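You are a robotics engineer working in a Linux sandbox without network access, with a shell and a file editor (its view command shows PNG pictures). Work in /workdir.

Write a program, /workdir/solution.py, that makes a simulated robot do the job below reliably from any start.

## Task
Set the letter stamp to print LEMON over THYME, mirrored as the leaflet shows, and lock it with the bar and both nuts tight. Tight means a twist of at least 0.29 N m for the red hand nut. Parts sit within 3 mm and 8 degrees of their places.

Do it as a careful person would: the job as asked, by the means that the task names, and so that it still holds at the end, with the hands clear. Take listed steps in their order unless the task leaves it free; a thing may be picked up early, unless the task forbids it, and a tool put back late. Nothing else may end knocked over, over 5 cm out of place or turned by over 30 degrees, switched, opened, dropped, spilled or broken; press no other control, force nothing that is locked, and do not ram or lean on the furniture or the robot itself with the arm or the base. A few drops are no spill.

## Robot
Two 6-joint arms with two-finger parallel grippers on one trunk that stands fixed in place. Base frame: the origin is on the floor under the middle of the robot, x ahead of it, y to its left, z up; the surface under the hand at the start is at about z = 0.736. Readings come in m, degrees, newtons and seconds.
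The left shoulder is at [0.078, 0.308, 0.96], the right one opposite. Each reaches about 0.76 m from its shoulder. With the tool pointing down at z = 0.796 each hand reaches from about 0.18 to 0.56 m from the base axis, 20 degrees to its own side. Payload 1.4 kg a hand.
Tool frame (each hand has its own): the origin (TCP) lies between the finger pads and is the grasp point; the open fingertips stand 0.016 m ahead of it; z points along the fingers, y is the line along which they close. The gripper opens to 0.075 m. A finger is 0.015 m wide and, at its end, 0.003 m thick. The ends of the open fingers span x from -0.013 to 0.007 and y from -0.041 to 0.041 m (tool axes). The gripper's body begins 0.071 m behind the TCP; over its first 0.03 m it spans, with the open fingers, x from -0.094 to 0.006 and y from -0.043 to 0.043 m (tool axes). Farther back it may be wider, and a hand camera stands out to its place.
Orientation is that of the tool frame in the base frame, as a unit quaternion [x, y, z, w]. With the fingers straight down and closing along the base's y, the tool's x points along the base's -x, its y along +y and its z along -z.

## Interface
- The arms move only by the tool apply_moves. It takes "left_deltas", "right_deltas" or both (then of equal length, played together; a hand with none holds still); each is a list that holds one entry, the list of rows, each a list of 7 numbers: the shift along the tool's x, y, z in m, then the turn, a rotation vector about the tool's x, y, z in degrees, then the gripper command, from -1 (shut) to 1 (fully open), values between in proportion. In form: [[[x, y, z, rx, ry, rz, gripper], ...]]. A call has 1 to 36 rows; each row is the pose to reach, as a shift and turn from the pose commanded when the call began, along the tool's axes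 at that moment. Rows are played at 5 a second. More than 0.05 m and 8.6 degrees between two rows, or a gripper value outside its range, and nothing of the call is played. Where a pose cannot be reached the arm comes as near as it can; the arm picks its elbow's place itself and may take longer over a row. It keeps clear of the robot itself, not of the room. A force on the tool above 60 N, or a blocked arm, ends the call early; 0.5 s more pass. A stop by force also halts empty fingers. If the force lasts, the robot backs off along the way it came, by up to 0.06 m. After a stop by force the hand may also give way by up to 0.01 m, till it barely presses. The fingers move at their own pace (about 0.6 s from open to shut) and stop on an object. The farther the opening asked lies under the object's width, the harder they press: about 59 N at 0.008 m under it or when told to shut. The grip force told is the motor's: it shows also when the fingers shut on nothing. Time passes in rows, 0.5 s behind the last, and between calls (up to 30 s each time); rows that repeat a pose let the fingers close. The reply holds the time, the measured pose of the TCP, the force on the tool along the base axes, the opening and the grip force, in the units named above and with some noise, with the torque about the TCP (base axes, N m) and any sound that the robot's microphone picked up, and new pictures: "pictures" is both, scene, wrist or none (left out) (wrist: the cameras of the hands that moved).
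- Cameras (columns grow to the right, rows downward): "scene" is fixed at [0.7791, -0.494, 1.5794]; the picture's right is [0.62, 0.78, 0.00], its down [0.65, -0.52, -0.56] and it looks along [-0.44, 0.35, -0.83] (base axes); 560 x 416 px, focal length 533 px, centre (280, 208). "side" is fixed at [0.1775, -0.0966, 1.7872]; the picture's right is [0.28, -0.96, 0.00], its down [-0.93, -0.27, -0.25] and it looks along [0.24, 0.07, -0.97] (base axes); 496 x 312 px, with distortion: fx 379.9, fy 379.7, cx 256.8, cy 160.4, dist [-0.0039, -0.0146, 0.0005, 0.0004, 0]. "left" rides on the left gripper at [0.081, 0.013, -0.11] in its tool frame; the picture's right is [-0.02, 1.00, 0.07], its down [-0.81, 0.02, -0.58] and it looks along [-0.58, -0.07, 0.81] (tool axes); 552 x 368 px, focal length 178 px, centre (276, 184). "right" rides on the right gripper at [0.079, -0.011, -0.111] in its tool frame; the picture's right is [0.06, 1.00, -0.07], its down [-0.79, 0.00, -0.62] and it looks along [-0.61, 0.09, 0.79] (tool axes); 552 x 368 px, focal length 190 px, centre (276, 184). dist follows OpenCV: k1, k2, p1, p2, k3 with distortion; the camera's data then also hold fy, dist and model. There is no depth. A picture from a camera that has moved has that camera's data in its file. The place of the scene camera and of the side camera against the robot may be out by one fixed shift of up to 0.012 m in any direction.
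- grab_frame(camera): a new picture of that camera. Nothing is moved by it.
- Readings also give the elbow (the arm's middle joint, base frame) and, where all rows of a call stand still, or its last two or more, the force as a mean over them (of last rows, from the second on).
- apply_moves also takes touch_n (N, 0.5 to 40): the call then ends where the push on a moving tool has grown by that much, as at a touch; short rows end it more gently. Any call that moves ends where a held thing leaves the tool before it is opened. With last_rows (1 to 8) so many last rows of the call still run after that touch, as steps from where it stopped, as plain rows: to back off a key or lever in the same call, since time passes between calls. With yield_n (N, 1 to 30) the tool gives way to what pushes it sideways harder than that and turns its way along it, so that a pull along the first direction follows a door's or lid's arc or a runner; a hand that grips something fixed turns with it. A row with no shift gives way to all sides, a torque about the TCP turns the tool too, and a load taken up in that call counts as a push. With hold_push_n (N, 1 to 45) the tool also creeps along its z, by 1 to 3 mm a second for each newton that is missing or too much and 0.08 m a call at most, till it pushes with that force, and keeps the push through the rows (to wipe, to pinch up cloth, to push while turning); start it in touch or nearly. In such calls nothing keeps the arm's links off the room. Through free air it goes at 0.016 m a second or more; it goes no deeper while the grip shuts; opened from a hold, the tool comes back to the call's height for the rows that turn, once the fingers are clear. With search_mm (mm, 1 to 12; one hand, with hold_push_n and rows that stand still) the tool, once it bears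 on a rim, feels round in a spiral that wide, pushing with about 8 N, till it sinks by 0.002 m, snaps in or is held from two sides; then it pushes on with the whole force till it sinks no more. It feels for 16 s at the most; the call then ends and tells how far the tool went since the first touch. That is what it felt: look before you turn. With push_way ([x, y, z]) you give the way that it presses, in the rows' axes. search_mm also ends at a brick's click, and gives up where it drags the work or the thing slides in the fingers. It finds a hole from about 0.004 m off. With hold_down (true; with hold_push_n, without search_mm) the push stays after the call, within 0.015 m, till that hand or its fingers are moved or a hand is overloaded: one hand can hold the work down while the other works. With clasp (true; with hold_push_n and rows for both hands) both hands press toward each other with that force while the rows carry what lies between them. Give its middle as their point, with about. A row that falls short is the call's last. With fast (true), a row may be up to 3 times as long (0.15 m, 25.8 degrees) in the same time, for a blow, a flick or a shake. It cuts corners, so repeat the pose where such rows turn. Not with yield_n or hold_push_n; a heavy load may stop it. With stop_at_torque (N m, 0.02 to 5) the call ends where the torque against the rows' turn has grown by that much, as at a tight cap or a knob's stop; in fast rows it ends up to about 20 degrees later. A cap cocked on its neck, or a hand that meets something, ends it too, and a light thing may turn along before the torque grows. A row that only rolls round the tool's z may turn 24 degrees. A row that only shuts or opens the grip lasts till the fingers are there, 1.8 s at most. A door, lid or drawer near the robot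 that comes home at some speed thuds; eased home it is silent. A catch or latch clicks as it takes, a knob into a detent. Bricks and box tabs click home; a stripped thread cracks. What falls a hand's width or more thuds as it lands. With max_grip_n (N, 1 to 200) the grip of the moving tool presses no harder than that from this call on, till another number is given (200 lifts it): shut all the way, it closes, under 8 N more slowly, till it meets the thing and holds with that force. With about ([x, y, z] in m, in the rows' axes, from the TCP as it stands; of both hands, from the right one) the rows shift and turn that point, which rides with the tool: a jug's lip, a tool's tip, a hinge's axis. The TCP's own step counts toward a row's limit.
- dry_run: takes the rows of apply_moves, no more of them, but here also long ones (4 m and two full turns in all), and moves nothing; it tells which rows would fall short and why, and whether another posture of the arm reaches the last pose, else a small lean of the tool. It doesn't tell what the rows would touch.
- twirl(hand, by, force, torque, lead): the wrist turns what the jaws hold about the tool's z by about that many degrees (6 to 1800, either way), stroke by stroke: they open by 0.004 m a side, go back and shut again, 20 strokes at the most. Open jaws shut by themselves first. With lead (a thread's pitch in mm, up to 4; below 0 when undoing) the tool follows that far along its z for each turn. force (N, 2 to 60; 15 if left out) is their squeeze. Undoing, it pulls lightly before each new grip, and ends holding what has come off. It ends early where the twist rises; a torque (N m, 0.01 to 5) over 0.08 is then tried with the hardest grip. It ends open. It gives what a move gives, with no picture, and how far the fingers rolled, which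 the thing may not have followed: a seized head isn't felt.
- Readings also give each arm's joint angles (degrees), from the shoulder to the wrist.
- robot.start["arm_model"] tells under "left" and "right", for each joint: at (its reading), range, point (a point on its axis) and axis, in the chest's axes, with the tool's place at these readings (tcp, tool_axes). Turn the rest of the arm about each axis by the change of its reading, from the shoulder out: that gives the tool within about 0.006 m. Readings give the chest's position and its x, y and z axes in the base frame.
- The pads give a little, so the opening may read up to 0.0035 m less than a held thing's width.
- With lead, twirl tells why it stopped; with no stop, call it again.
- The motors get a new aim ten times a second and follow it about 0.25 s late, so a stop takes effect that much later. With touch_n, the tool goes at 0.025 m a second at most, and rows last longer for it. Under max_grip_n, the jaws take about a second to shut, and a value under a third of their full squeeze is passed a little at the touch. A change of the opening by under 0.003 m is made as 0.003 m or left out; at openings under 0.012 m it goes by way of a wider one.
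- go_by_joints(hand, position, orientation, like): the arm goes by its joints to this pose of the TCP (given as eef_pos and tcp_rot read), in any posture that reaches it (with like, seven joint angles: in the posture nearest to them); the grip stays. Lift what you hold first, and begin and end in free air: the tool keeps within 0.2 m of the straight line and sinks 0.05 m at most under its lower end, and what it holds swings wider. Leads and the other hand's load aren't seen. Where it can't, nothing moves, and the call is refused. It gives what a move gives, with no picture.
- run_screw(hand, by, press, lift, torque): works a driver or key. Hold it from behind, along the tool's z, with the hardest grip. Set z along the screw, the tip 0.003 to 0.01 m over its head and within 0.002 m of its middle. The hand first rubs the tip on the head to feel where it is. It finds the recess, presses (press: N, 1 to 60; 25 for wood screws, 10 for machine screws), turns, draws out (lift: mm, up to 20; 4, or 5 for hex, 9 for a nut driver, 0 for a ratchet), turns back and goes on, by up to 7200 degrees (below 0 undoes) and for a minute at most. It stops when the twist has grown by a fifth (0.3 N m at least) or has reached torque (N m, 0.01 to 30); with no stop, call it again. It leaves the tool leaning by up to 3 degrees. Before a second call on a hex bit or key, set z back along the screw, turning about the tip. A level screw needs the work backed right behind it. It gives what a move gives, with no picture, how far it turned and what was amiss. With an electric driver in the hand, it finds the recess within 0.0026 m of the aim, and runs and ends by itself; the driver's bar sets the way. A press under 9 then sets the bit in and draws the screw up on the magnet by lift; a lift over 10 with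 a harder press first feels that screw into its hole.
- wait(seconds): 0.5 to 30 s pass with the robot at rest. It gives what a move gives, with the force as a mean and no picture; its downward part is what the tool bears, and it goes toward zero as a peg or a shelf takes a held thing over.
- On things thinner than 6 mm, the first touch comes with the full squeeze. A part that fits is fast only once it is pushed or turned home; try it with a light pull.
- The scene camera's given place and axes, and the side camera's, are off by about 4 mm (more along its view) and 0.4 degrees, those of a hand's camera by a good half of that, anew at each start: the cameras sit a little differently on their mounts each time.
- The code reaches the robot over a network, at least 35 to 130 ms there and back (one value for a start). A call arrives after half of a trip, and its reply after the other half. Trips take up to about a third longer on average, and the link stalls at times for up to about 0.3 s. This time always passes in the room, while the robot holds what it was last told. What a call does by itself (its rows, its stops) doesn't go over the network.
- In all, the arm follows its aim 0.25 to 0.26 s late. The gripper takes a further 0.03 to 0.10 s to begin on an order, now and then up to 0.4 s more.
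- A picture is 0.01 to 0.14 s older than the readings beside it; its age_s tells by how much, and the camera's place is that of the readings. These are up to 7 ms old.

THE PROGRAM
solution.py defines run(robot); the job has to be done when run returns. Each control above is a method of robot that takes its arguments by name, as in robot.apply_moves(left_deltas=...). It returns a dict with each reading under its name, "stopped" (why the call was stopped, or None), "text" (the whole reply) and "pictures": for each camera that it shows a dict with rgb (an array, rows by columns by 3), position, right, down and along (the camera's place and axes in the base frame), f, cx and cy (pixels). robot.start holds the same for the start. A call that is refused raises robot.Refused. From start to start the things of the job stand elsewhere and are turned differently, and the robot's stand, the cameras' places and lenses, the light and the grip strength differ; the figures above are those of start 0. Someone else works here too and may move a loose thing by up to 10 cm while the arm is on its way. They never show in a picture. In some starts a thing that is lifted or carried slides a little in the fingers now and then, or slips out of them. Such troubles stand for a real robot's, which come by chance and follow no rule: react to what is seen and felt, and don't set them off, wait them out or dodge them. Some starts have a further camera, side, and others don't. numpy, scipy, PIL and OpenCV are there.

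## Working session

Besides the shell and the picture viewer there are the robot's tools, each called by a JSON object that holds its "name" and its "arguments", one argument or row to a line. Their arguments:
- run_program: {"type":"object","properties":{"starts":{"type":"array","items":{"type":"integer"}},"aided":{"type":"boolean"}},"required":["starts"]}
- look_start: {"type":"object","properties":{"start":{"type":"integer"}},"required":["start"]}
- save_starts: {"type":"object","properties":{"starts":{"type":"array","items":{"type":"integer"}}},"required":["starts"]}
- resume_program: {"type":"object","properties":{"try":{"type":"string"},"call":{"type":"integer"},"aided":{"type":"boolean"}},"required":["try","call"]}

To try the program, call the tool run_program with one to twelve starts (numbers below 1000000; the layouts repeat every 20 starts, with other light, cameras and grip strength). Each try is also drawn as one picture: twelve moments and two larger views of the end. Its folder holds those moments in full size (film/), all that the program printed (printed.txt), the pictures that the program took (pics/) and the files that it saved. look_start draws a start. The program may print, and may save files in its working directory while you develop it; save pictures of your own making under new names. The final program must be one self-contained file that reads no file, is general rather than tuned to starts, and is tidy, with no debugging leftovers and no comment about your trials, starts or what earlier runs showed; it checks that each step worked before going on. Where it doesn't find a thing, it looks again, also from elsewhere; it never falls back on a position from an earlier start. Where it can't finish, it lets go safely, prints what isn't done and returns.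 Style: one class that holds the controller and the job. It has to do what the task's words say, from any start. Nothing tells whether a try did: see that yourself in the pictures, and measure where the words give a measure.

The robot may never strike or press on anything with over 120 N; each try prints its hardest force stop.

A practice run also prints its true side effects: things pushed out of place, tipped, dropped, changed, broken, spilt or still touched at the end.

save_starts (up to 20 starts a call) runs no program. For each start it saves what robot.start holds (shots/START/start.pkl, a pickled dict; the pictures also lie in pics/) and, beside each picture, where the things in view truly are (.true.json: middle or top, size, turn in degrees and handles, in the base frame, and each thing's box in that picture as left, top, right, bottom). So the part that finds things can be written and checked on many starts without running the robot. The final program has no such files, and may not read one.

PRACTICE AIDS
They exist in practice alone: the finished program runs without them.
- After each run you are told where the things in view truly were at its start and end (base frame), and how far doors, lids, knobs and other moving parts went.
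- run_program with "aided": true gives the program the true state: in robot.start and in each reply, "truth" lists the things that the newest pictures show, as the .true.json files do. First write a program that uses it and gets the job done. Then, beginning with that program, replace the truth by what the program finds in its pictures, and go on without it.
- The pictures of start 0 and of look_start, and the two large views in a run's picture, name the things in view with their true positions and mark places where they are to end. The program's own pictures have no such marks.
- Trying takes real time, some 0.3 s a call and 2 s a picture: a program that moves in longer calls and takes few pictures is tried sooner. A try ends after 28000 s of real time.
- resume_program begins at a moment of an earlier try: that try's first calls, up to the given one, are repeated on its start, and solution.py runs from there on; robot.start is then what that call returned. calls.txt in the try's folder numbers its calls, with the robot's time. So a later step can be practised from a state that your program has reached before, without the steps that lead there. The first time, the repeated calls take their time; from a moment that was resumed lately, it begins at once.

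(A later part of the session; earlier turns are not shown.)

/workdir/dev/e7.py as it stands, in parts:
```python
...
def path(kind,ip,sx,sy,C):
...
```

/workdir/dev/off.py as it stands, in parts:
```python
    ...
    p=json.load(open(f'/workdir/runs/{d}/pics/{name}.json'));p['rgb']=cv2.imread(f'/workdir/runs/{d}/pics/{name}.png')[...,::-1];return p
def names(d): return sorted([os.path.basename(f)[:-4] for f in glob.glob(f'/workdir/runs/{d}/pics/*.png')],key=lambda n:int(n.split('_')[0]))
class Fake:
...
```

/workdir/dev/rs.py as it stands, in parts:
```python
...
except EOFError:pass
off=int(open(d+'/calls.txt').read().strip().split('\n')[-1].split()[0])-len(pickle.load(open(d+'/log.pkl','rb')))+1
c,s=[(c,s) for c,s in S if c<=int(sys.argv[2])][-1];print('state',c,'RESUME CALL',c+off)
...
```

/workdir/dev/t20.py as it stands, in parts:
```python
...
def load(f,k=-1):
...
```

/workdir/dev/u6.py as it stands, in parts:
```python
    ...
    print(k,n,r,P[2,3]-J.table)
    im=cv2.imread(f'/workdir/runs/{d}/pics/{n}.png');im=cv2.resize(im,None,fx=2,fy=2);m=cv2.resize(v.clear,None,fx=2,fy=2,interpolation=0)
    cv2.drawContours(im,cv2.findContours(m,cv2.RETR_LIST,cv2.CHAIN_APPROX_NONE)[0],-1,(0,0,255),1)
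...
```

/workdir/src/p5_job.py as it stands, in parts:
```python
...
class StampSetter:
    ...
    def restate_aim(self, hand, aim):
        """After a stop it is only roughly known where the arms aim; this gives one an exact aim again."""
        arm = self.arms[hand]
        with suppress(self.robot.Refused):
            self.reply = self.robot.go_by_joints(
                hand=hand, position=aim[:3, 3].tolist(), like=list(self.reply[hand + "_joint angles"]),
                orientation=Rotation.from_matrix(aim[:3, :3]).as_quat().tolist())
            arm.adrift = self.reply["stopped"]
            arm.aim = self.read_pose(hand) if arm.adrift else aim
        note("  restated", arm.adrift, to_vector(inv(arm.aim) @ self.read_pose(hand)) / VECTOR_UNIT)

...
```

View /workdir/runs/060_start551/film.png

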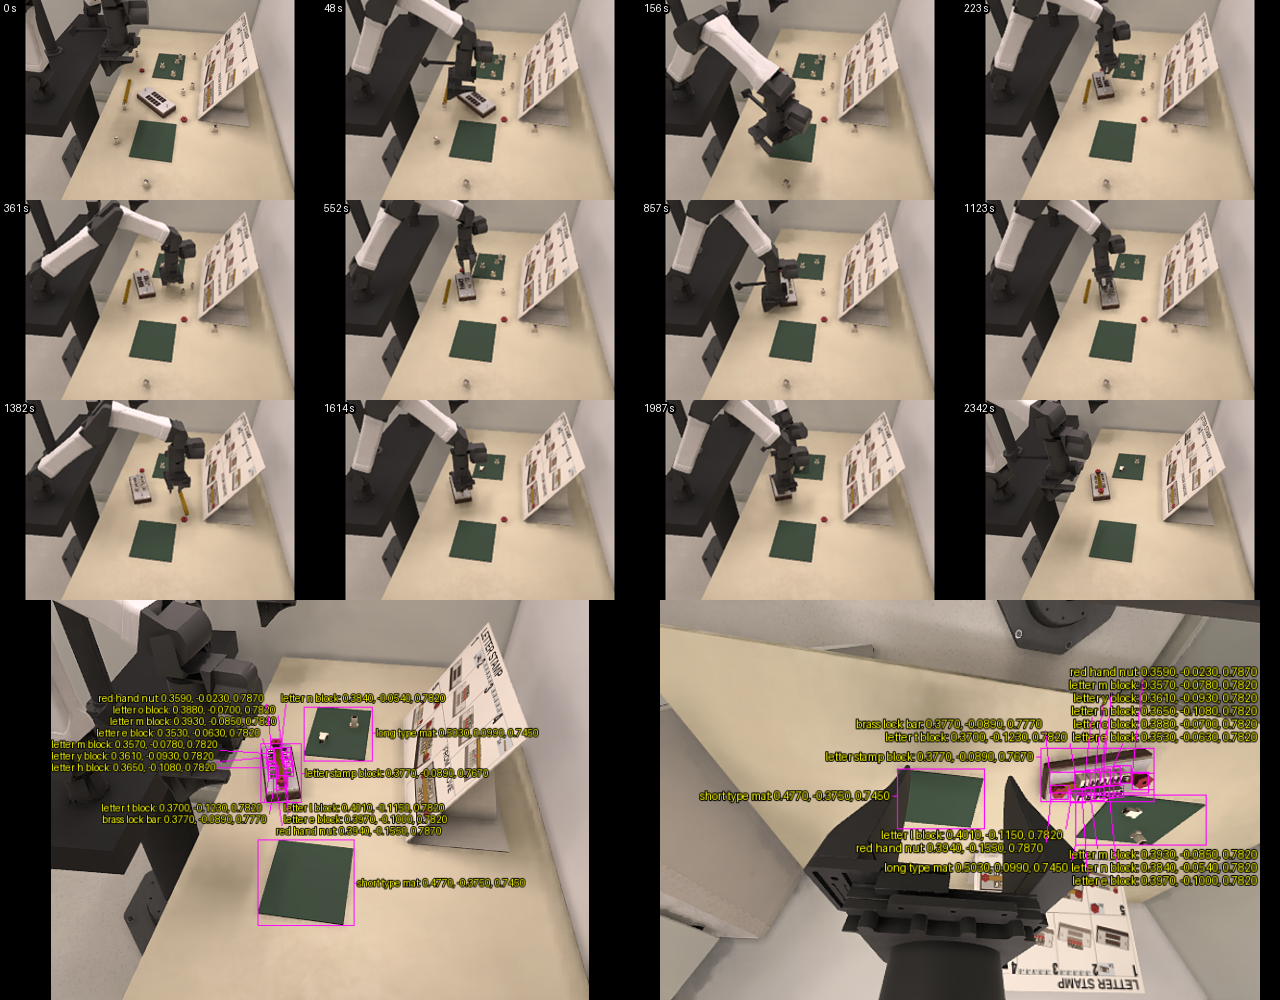

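```bash
cd /workdir; cat > /tmp/cropA.py <<'E'
import json,glob,os,cv2,numpy as np,sys
d='runs/060_start551'
P=np.array([0.466,0.076,0.755])
N=sorted([os.path.basename(f)[:-4] for f in glob.glob(d+'/pics/*.png')],key=lambda n:int(n.split('_')[0]))
T={int(l.split()[0]):float(l.split()[1]) for l in open(d+'/calls.txt') if l.split()[0].isdigit()}
out=[]
for n in N:
    p=json.load(open(f'{d}/pics/{n}.json'))
    if 'f' not in p: continue
    v=P-np.array(p['position']);z=v@np.array(p['along'])
    if z<0.03: continue
    u=p['cx']+p['f']*(v@np.array(p['right']))/z;w=p['cy']+p['f']*(v@np.array(p['down']))/z
    im=cv2.imread(f'{d}/pics/{n}.png')
    if not(10<u<im.shape[1]-10 and 10<w<im.shape[0]-10): continue
    r=int(max(20,0.05*p['f']/z))
    c=cv2.getRectSubPix(im,(2*r,2*r),(float(u),float(w)));c=cv2.resize(c,(128,128),interpolation=cv2.INTER_CUBIC)
    k=int(n.split('_')[0])
    cv2.putText(c,f"{n[:6]} {T.get(k,0):.0f}",(1,11),0,0.4,(0,255,255),1)
    g=c[40:88,40:88].astype(int)
    if ((g[...,1]>g[...,2]+5)).mean()>0.2: out.append(c)
print(len(out))
out=out[::max(1,len(out)//80+ (1 if len(out)>80 else 0))]
while len(out)%10: out.append(np.zeros_like(out[0]))
cv2.imwrite('/tmp/A.png',np.vstack([np.hstack(out[i:i+10]) for i in range(0,len(out),10)]))
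E
python /tmp/cropA.py
```

```text
133
```

View /tmp/A.png

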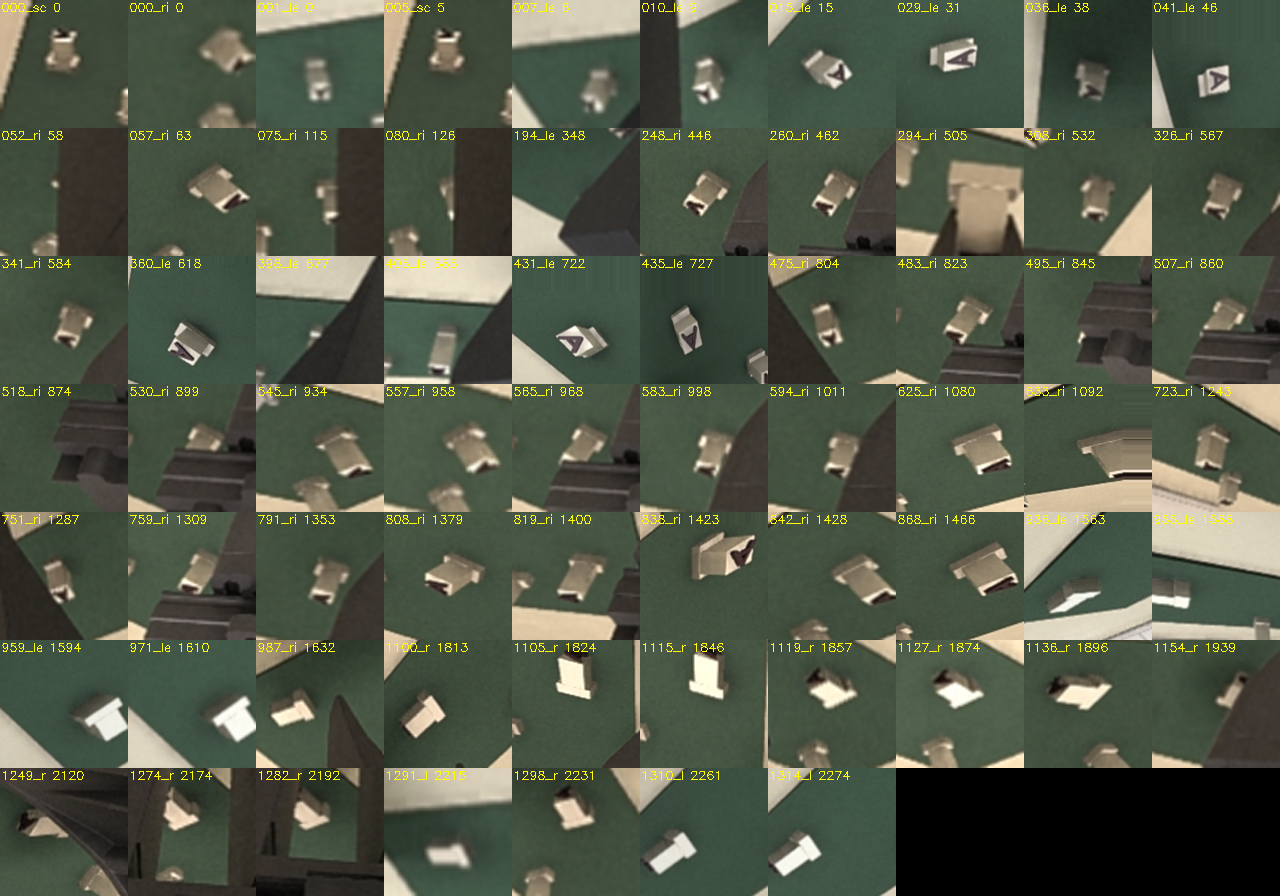

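```bash
cd /workdir; cat > /tmp/seq.py <<'E'
import json,glob,os,cv2,numpy as np,sys
d='runs/'+sys.argv[1];a,b=int(sys.argv[2]),int(sys.argv[3])
N=sorted([os.path.basename(f)[:-4] for f in glob.glob(d+'/pics/*.png')],key=lambda n:int(n.split('_')[0]))
T={int(l.split()[0]):float(l.split()[1]) for l in open(d+'/calls.txt') if l.split()[0].isdigit()}
out=[]
for n in N:
    k=int(n.split('_')[0])
    if not a<=k<=b: continue
    p=json.load(open(f'{d}/pics/{n}.json'))
    print(n,T.get(k),np.round(p['position'],3),np.round(p['along'],2))
    c=cv2.resize(cv2.imread(f'{d}/pics/{n}.png'),(414,276),interpolation=cv2.INTER_AREA)
    cv2.putText(c,f"{n} {T.get(k,0):.0f}",(1,14),0,0.5,(0,255,255),1)
    out.append(c)
while len(out)%4: out.append(np.zeros_like(out[0]))
cv2.imwrite('/tmp/S.png',np.vstack([np.hstack(out[i:i+4]) for i in range(0,len(out),4)]))
E
python /tmp/seq.py 060_start551 850 940
```

```text
857_right 1450.1 [ 0.325 -0.213  0.945] [ 0.57  0.29 -0.77]
859_right 1452.1 [ 0.506 -0.091  0.927] [ 0.26 -0.76 -0.59]
861_right 1455.2 [ 0.508 -0.094  0.876] [ 0.25 -0.77 -0.59]
866_right 1462.5 [ 0.32  -0.151  1.02 ] [ 0.51  0.38 -0.77]
868_right 1466.0 [ 0.454 -0.17   0.914] [ 0.79  0.34 -0.51]
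870_right 1467.7 [ 0.55  -0.145  0.946] [ 0.57 -0.49 -0.65]
873_left 1471.6 [0.51  0.033 0.862] [ 0.21 -0.96 -0.16]
875_left 1472.9 [0.521 0.029 0.811] [ 0.19 -0.97 -0.16]
882_left 1482.5 [0.524 0.031 0.789] [ 0.19 -0.97 -0.15]
887_left 1489.9 [0.512 0.044 0.859] [ 0.19 -0.97 -0.18]
890_left 1496.3 [0.518 0.042 0.86 ] [-0.05 -0.98 -0.18]
893_left 1500.4 [ 0.3   -0.023  1.   ] [ 0.45 -0.71 -0.54]
895_left 1502.3 [0.218 0.037 0.856] [ 0.75  0.62 -0.22]
900_left 1508.0 [ 0.294 -0.024  1.005] [ 0.47 -0.7  -0.54]
902_left 1514.0 [0.423 0.028 0.857] [ 0.2  -0.96 -0.19]
907_left 1521.9 [ 0.294 -0.025  1.003] [ 0.44 -0.72 -0.53]
909_left 1524.5 [0.514 0.041 0.862] [ 0.21 -0.96 -0.18]
920_left 1539.1 [0.524 0.034 0.862] [ 0.19 -0.97 -0.14]
922_left 1541.0 [0.518 0.012 0.846] [ 0.19 -0.98 -0.07]
924_left 1544.2 [ 0.532 -0.004  0.8  ] [ 0.19 -0.98 -0.06]
929_left 1550.6 [0.534 0.005 0.777] [ 0.19 -0.98 -0.06]
934_left 1560.5 [0.522 0.015 0.845] [ 0.19 -0.98 -0.07]
936_left 1563.2 [0.303 0.25  0.845] [-0.06 -0.99 -0.12]
940_left 1567.6 [ 0.296 -0.023  1.004] [ 0.45 -0.72 -0.53]
```

View /tmp/S.png

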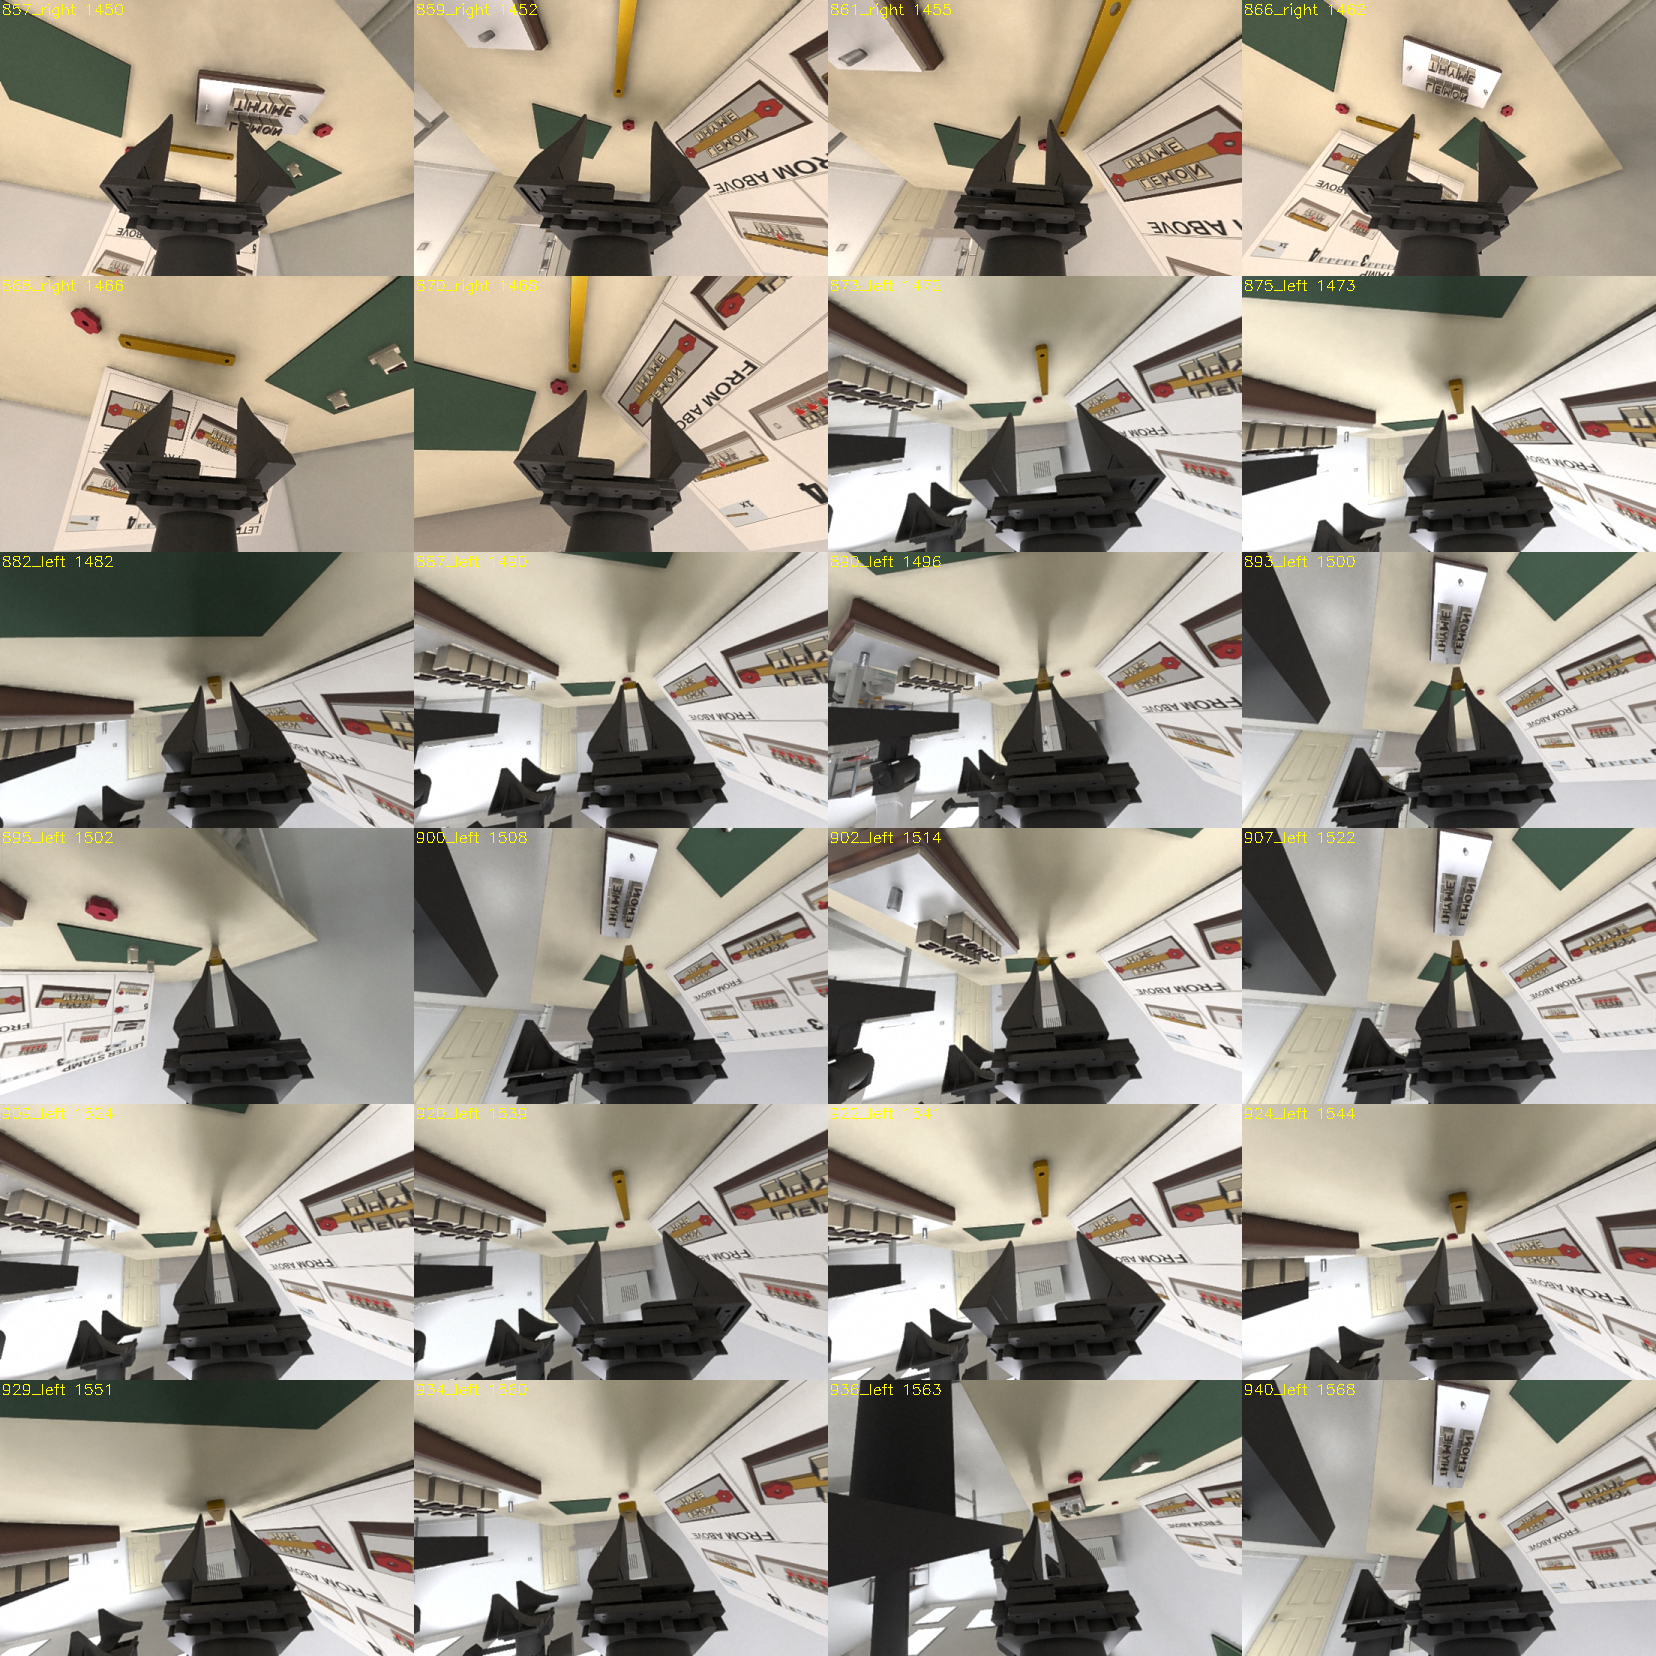

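```bash
cd /workdir; wc -l src/*; cat src/p7_plan.py
```

```text
   108 src/p1_geom.py
   127 src/p2_shapes.py
   413 src/p3_vision.py
   230 src/p4_plan.py
   255 src/p5_job.py
   351 src/p6_look.py
   247 src/p7_plan.py
   581 src/p8_do.py
  2312 total

    # ------------------------------------------------------------ planning

    def room_at(self, points, without=None, trust=0.0):
        """Distance from points to the nearest thing; the stamp counts as high as its type."""
        room = np.full(points.shape[:-1], 1.0)
        for thing in self.things:
            if thing is not without and thing.trust > trust:
                size = self.size_of(thing.name) * ([1, 1, 1.8] if thing.name == "stamp" else 1)
                room = np.minimum(room, gap(points, thing.pose, size))
        return room

    def effort(self, hand, poses):
        """Cost of bringing the tool to each pose and of lifting it from there; infinite where it can't be done."""
        cost, steep = np.full(poses.shape[:-2], np.inf), poses[..., 2, 2] < -0.55
        poses = poses[steep]
        there, lifted = (strain(hand, self.joints_for(hand, shift(z=rise) @ poses)) for rise in (0, 0.03))
        allowed = self.in_bounds(hand, poses, at_work=True)
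        cost[steep] = np.where(allowed, there + 0.3 * lifted + 2 * (1 + poses[:, 2, 2]), np.inf)
        for failed in self.arms[hand].failures:
            cost[steep] += 2 * np.exp(-(((poses - failed) / [0.7, 0.7, 0.7, 0.03])**2).sum((1, 2)))
        return cost

    def crowding(self, poses, opening, thing):
        """Cost of how near the open hand comes to other things and to the set type at each pose."""
        rooms = []
        for batch in np.array_split(poses, 1 + len(poses) // 1000):
            points = carry_points(batch, gripper_points(opening))
            room, low = np.ones(points.shape[:2]), points[..., 2] < self.table + TRAVEL_HEIGHT + 0.01
            room[low] = self.room_at(points[low], thing)
            if self.fitted and thing is self.stamp:
                room = np.minimum(room, gap(points, thing.pose, self.size_of("stamp") * [0.45, 0.63, 1.8]))
            rooms.append(room.min(1))
        return shortfall(np.concatenate(rooms), 0.012, 0.004)**3

    def feeling_effort(self, hand, poses, thing, opening):
        """Cost of lowering the open fingers from each grasp of a thing until they press on the surface under it."""
        surface = lowest(thing.pose, self.corners_of(thing.name))
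        deep = shift(z=surface - lowest(poses, finger_corners(1, 0)) - 0.005) @ poses
        return self.effort(hand, deep) + self.crowding(deep, opening, thing)

    def opening_for(self, thing, width):
        """The opening with which the fingers go down round a thing; they have to clear a block's foot."""
        return max(width, self.size_of("block")[1] * (thing.name in STROKES)) + FINGER_ROOM

    def bracing_effort(self, hand, seat, stamps):
        """The poses in which a hand may brace the stamp for a nut, and their costs, for each pose of the stamp."""
        stamps = stamps @ turn(2, 180 * (seat.x < 0))
        poses, askew = stamps[:, None] @ braces(self.scale), 1 + stamps[:, 1, 0] * np.sign(ARM_BASE[hand][1])
        return poses, self.effort(hand, poses) + (5 * askew[:, None])**2

    def fitting_effort(self, hand, seat, stamps):
        """Cost of fitting a part with each grip, for each pose of the stamp."""
        grips, place = grips_of(kind_of(seat.name), self.scale), self.seat_pose(seat, stamps)
        usable = np.isfinite(grips.fitting)

        def effort(poses):
            return self.effort(hand, poses[:, None] @ grips.poses[usable])

        cost = np.tile(grips.fitting, (len(stamps), 1))
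        if seat.name == "nut":
            cost[:, usable] += 2 * effort(upright(hand, place))
        elif seat.name == "bar":
            rubbing = self.effort(hand, self.on_far_end(stamps))[:, None]
            cost[:, usable] += effort(place) + effort(place @ turn(1, BAR_PITCH)) + rubbing
        else:
            dipping = [effort(place @ dipped(self.scale, side, 0, 0, 0)) for side in (-1, 1)]
            cost[:, usable] += effort(place) + np.minimum(*dipping)
        return cost

    def tightening_effort(self, hand, seat, stamps):
        _, bracing = self.bracing_effort(other_than(hand), seat, stamps)
        return self.fitting_effort(hand, seat, stamps).min(1) + bracing.min(1)

    def stamp_path(self, berth):
        """The stamp's way to a berth: straight, or bowed so that it keeps off the mats and the table's edge."""
        shares = np.linspace(0, 1, 9)
        bows = shift(*spiral(0.012, 30).T[..., None] * np.sin(np.pi * shares))
        paths = bows @ between(self.stamp.pose, berth, shares)
        return paths[np.minimum(self.footing_of(paths), 0.016).sum(1).round(4).argmax()]

    def room_by_path(self, points, path):
        return np.min([gap(points, pose, self.size_of("stamp")) for pose in path], 0)

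    def resting_places(self, thing):
        """Poses in which a part could be put down, a row for those that look the same, and the rows' costs."""
        spots = self.ground.places[::5, ::5][self.ground.footing[::5, ::5] > 0.02]
        spots = spots + np.outer(self.ground_at(self.ground.mats, spots), [0, 0, MAT * MM])
        attitudes = turn(2, np.arange(0, SYMMETRY.get(thing.name, 360), 15))
        if thing.pose[2, 2] < 0.7:
            lying = shift(*-self.middle_of(thing)[:2], -lowest(thing.pose, self.corners_of(thing.name))) @ thing.pose
            attitudes = np.concatenate([attitudes, turn(2, np.arange(0, 360, 15)) @ lying])
        poses = shift(*spots.T)[:, None] @ attitudes
        length = self.size_of(thing.name)[0] / 2 - 0.01
        along = np.linspace(-length, length, 7) if thing.name == "bar" else [0]
        points = carry_points(poses, np.outer(along, [1, 0, 0]))
        room = np.minimum.reduce([self.room_at(points, thing), self.room_by_path(points, self.stamp_path(self.berth)),
                                  self.ground_at(self.ground.footing, points) + 0.012]).min(-1)
        cost = shortfall(room, 0.055, 0.02)**2 + shortfall(room, 0.03, 0.003)**2 + (spots[:, 1:2] / 0.45)**6
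        cost[room < 0.021] = np.inf
        tiles = np.round(spots[:, :2] / 0.06) @ [1, 100]
        order = np.argsort(cost.min(1) + 0.1 * spots[:, 0])
        chosen = order[np.unique(tiles[order], return_index=True)[1]]
        usable = np.isfinite(cost[chosen])
        return poses[chosen][usable][:, None] @ same_turns(thing.name), cost[chosen][usable][:, None]

    def reach_effort(self, thing, poses):
        """Cost of the easiest grip on a part in each of the poses."""
        grips, period = grips_of(kind_of(thing.name), self.scale), SYMMETRY.get(thing.name, 360)
        angles = np.arange(0, 360, 10 if thing.name == "nut" else period)[:, None]
        grasps = poses[:, None, None] @ turn(2, angles) @ grips.poses
        costs = [self.effort(hand, grasps) + grips.carrying + (wrap(angles, period) / 7)**2 for hand in HANDS]
        return np.min(costs, (0, 2, 3))

    def plan_rake(self, thing):
        """The hand that rakes a part nearer, the pose that lays its shut fingers over the far edge, and the way."""
        hand = min(HANDS, key=lambda hand: norm(self.middle_of(thing) - ARM_BASE[hand]))
        outward = turn(2, heading(self.middle_of(thing) - ARM_BASE[hand]))
        points = apply(inv(outward) @ thing.pose, shape_of(thing.name, self.scale).points)
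        edge = outward @ shift(points[:, 0].max() + 0.005, np.median(points[:, 1]), points[:, 2].max())
        tilts, rolls = grid((45, 50, 55), range(-100, 101, 10))
        poses = edge @ turn(1, -tilts) @ turn(2, rolls) @ DOWN @ shift(z=-TIP)
        efforts = self.effort(hand, poses) + self.crowding(poses, SHUT, thing)
        angles, lengths = grid(range(-20, 21, 10), (0.03, 0.045, 0.06, 0.075))
        ways = (outward @ turn(2, angles) @ shift(-lengths))[:, :3, 3]
        path = self.middle_of(thing) + ways[:, None] * np.linspace(0, 1.3, 9)[:, None]
        room = np.minimum(self.room_at(path, thing).min(1), self.ground_at(self.ground.footing, path[:, 6]) + 0.012)
        costs = self.reach_effort(thing, shift(*ways.T) @ thing.pose).clip(0, 20) + shortfall(room, 0.04, 0.005)**2
        costs += abs(angles) / 20 + 30 * (np.diff(self.ground_at(self.ground.mats, path)) == 1).cumsum(1).sum(1)
        note("rake", thing.name, hand, efforts.min(), tilts[efforts.argmin()], rolls[efforts.argmin()], costs.min(), ways[costs.argmin()])
        return SimpleNamespace(hand=hand, grip=inv(thing.pose) @ poses[efforts.argmin()], way=ways[costs.argmin()],
                               cost=efforts.min() + costs.min())

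    def plan(self, thing, seat, direct=True):
        """The best hand and grip for a part, and where to put it down if it can't go to its seat in that grip.

        Putting down costs more each time, so that a part is not passed round for ever.
        """
        grips, turns = grips_of(kind_of(thing.name), self.scale), same_turns(thing.name)
        holds = np.concatenate([grips.poses] * len(HANDS))
        opening, relay_cost = grips.widths.max() + FINGER_ROOM, RELAY_COST * max(self.relays, 1)

        def efforts(poses):
            cost = np.hstack([self.effort(hand, poses[:, None] @ grips.poses) + grips.carrying for hand in HANDS])
            which, ways = np.nonzero(np.isfinite(cost))
            cost[which, ways] += self.crowding(poses[which] @ holds[ways], opening, thing)
            return cost

        slacks = np.array([0, -10, 10, -20, 20] if thing.name != "bar" and thing.pose[2, 2] > 0.7 else [0])
        starts = (thing.pose @ turns[:, None] @ turn(2, slacks)).reshape(-1, 4, 4)
        takes = efforts(starts) + np.tile(slacks / 7, len(turns))[:, None]**2
        which, ways = np.nonzero(np.isfinite(takes))
        grasps = starts[which] @ holds[ways]
        feeling = [self.feeling_effort(hand, grasps, thing, self.opening_for(thing, grips.widths.max()))
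                   for hand in HANDS]
        takes[which, ways] += np.minimum(np.choose(ways // len(grips.poses), feeling) / 6, 2)**2
        fits = np.concatenate([self.fitting_effort(hand, seat, self.berth[None])[0] for hand in HANDS])
        take = takes.min(0)
        choices = [((take + fits).min() if direct else np.inf, (take + fits).argmin(), None)]
        if choices[0][0] > take.min() + fits.min() + relay_cost or not direct:
            spots, spot_costs = self.resting_places(thing)
            rests = efforts(spots.reshape(-1, 4, 4)).reshape(len(spots), len(turns), len(holds)) + spot_costs[..., None]
            onward = fits
            for _ in range(3):
                relays = relay_cost + rests + (rests + onward).min((1, 2), keepdims=True, initial=12 * relay_cost)
                onward = np.minimum(fits, relays.min((0, 1), initial=np.inf))
            total = (take + relays).reshape(-1, len(holds))
            choices += zip(total.min(1), total.argmin(1), spots.reshape(-1, 4, 4))
        cost, way, spot = min(choices, key=lambda choice: choice[0])
        hand, k = divmod(way, len(grips.poses))
        same, slack = divmod(takes[:, way].argmin(), len(slacks))
        thing.pose = thing.pose @ turns[same]
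        note("plan", thing.name, HANDS[hand], "cost", cost, "take", take[way], "grip", k, "slack", slacks[slack], "tilt", np.degrees(np.arccos(-(thing.pose @ grips.poses[k])[2, 2].clip(-1, 1))), "direct" if spot is None else spot[:2, 3])
        return SimpleNamespace(hand=HANDS[hand], grip=grips.poses[k], slack=slacks[slack], width=grips.widths[k],
                               spot=spot, cost=cost)

    def seat_effort(self, seat, stamps):
        """Cost of a seat's work for each hand and each pose of the stamp."""
        if seat.name == "nut":
            return np.array([self.tightening_effort(hand, seat, stamps) for hand in HANDS])
        return np.array([self.fitting_effort(hand, seat, stamps).min(1) for hand in HANDS])

    def workload(self, stamps):
        """Cost of the rest of the job for each pose of the stamp.

        A part on the far side has to be handed over. The stamp can be moved again after the type, the bar or a nut.
        """
        costs = {}
        for seat in self.pending():
            places = [thing.pose[:3, 3] for thing in self.things if thing.name == seat.name] or [self.stamp.pose[:3, 3]]
            far = [[np.mean(norm((places - ARM_BASE[hand])[:, :2], axis=1) > 0.55)] for hand in HANDS]
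            costs[seat] = (self.seat_effort(seat, stamps) + 0.5 * RELAY_COST * np.array(far)).min(0)
        setting = [costs.pop(seat) for seat in TYPE_SEATS if seat in costs]
        locking = np.minimum(sum(costs.values()), next(iter(costs.values())) + 3 * RELAY_COST)
        return sum(setting) + np.minimum(locking, 2 * RELAY_COST if setting else np.inf)

    def in_the_way(self, path):
        return [thing for thing in self.things if thing is not self.stamp and thing.trust and self.room_by_path(
            apply(thing.pose, box_points(*self.corners_of(thing.name)[[4, 1]], 0.03)), path).min() < 0.012]

    def burden_of(self, thing):
        """Cost of moving a thing out of the way; spare type is to stay where it is."""
        spare = thing.trust > 0.6 and thing.name in STROKES and thing.name not in "".join(ROWS)
        return self.burdens.get(thing.name, RELAY_COST * (50 if spare else 0.7))

    def rim_of(self, stamps):
        """Points round the stamp's foot in each pose."""
        length, width, _ = self.size_of("stamp")
        return carry_points(stamps, box_points((-length / 2, -width / 2, 0.002), (length / 2, width / 2, 0.002), 0.02))

    def footing_of(self, stamps):
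        """How far within the bare table the stamp stands in each pose."""
        return self.ground_at(self.ground.footing * (1 - self.ground.mats), self.rim_of(stamps)).min(-1)

    def overhangs(self):
        return self.ground_at(self.ground.inside, self.rim_of(self.stamp.pose)).min() < 0

    def choose_berth(self):
        """The best place for the stamp, and the hand and grip that take it there; with the bar on, it is slid."""
        sliding = BAR_SEAT in self.fitted
        grips = grips_of("type" if sliding else "stamp", self.scale)
        spots = self.ground.places[::4, ::4][(self.ground.footing * (1 - self.ground.mats))[::4, ::4] > 0.04]
        berths = (shift(*spots.T)[:, None] @ turn(2, np.arange(0, 360, 10))).reshape(-1, 4, 4)
        berths = berths[self.footing_of(berths) > 0.006]
        work = self.workload(shift(0.008) @ berths)
        work += shortfall(self.footing_of(berths), 0.03, 0.018 if sliding else 0.009)**2
        best = np.argsort(work)[:400]
        berths, work, choices = berths[best], work[best], []
        for _ in range(1 if self.fitted else 2):
            start = self.stamp.pose = self.stamp.pose @ turn(2, 0 if self.fitted else 180)
            staying = self.workload(start[None])[0] + RELAY_COST * (10 * self.overhangs() - 1)
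            choices.append((staying, start, start, None, 0))
            paths = np.array([self.stamp_path(berth) for berth in berths])
            way = norm(np.diff(paths, axis=1) * [0.8, 0.8, 0.8, 8], axis=(2, 3)).sum(1)
            way += [sum(map(self.burden_of, self.in_the_way(path))) for path in paths]
            way += (1 + sliding) * RELAY_COST * (self.footing_of(paths[:, 2:]) == 0).sum(1)
            for hand in HANDS:
                take = (self.effort(hand, start @ grips.poses) + grips.carrying
                        + self.crowding(start @ grips.poses, grips.widths[0] + FINGER_ROOM, self.stamp))
                cost = (work + way)[:, None] + take + self.effort(hand, paths[:, 4::4, None] @ grips.poses).max(1)
                which, k = np.unravel_index(cost.argmin(), cost.shape)
                choices.append((cost.min(), start, berths[which], hand, k))
        cost, self.stamp.pose, self.berth, hand, k = min(choices, key=lambda choice: choice[0])
        note("berth", cost, "work", self.workload(self.berth[None]), self.berth[:2, 3], heading(self.berth[:, 0]), "from", self.stamp.pose[:2, 3], heading(self.stamp.pose[:, 0]), hand, k, [t.name for t in self.in_the_way(self.stamp_path(self.berth))], self.footing_of(self.stamp_path(self.berth)).min() * 1000)
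        if np.isinf(cost):
            raise RuntimeError("the stamp can't be brought within reach")
        return SimpleNamespace(hand=hand, grip=grips.poses[k], slack=0, width=grips.widths[k], spot=self.berth)
```

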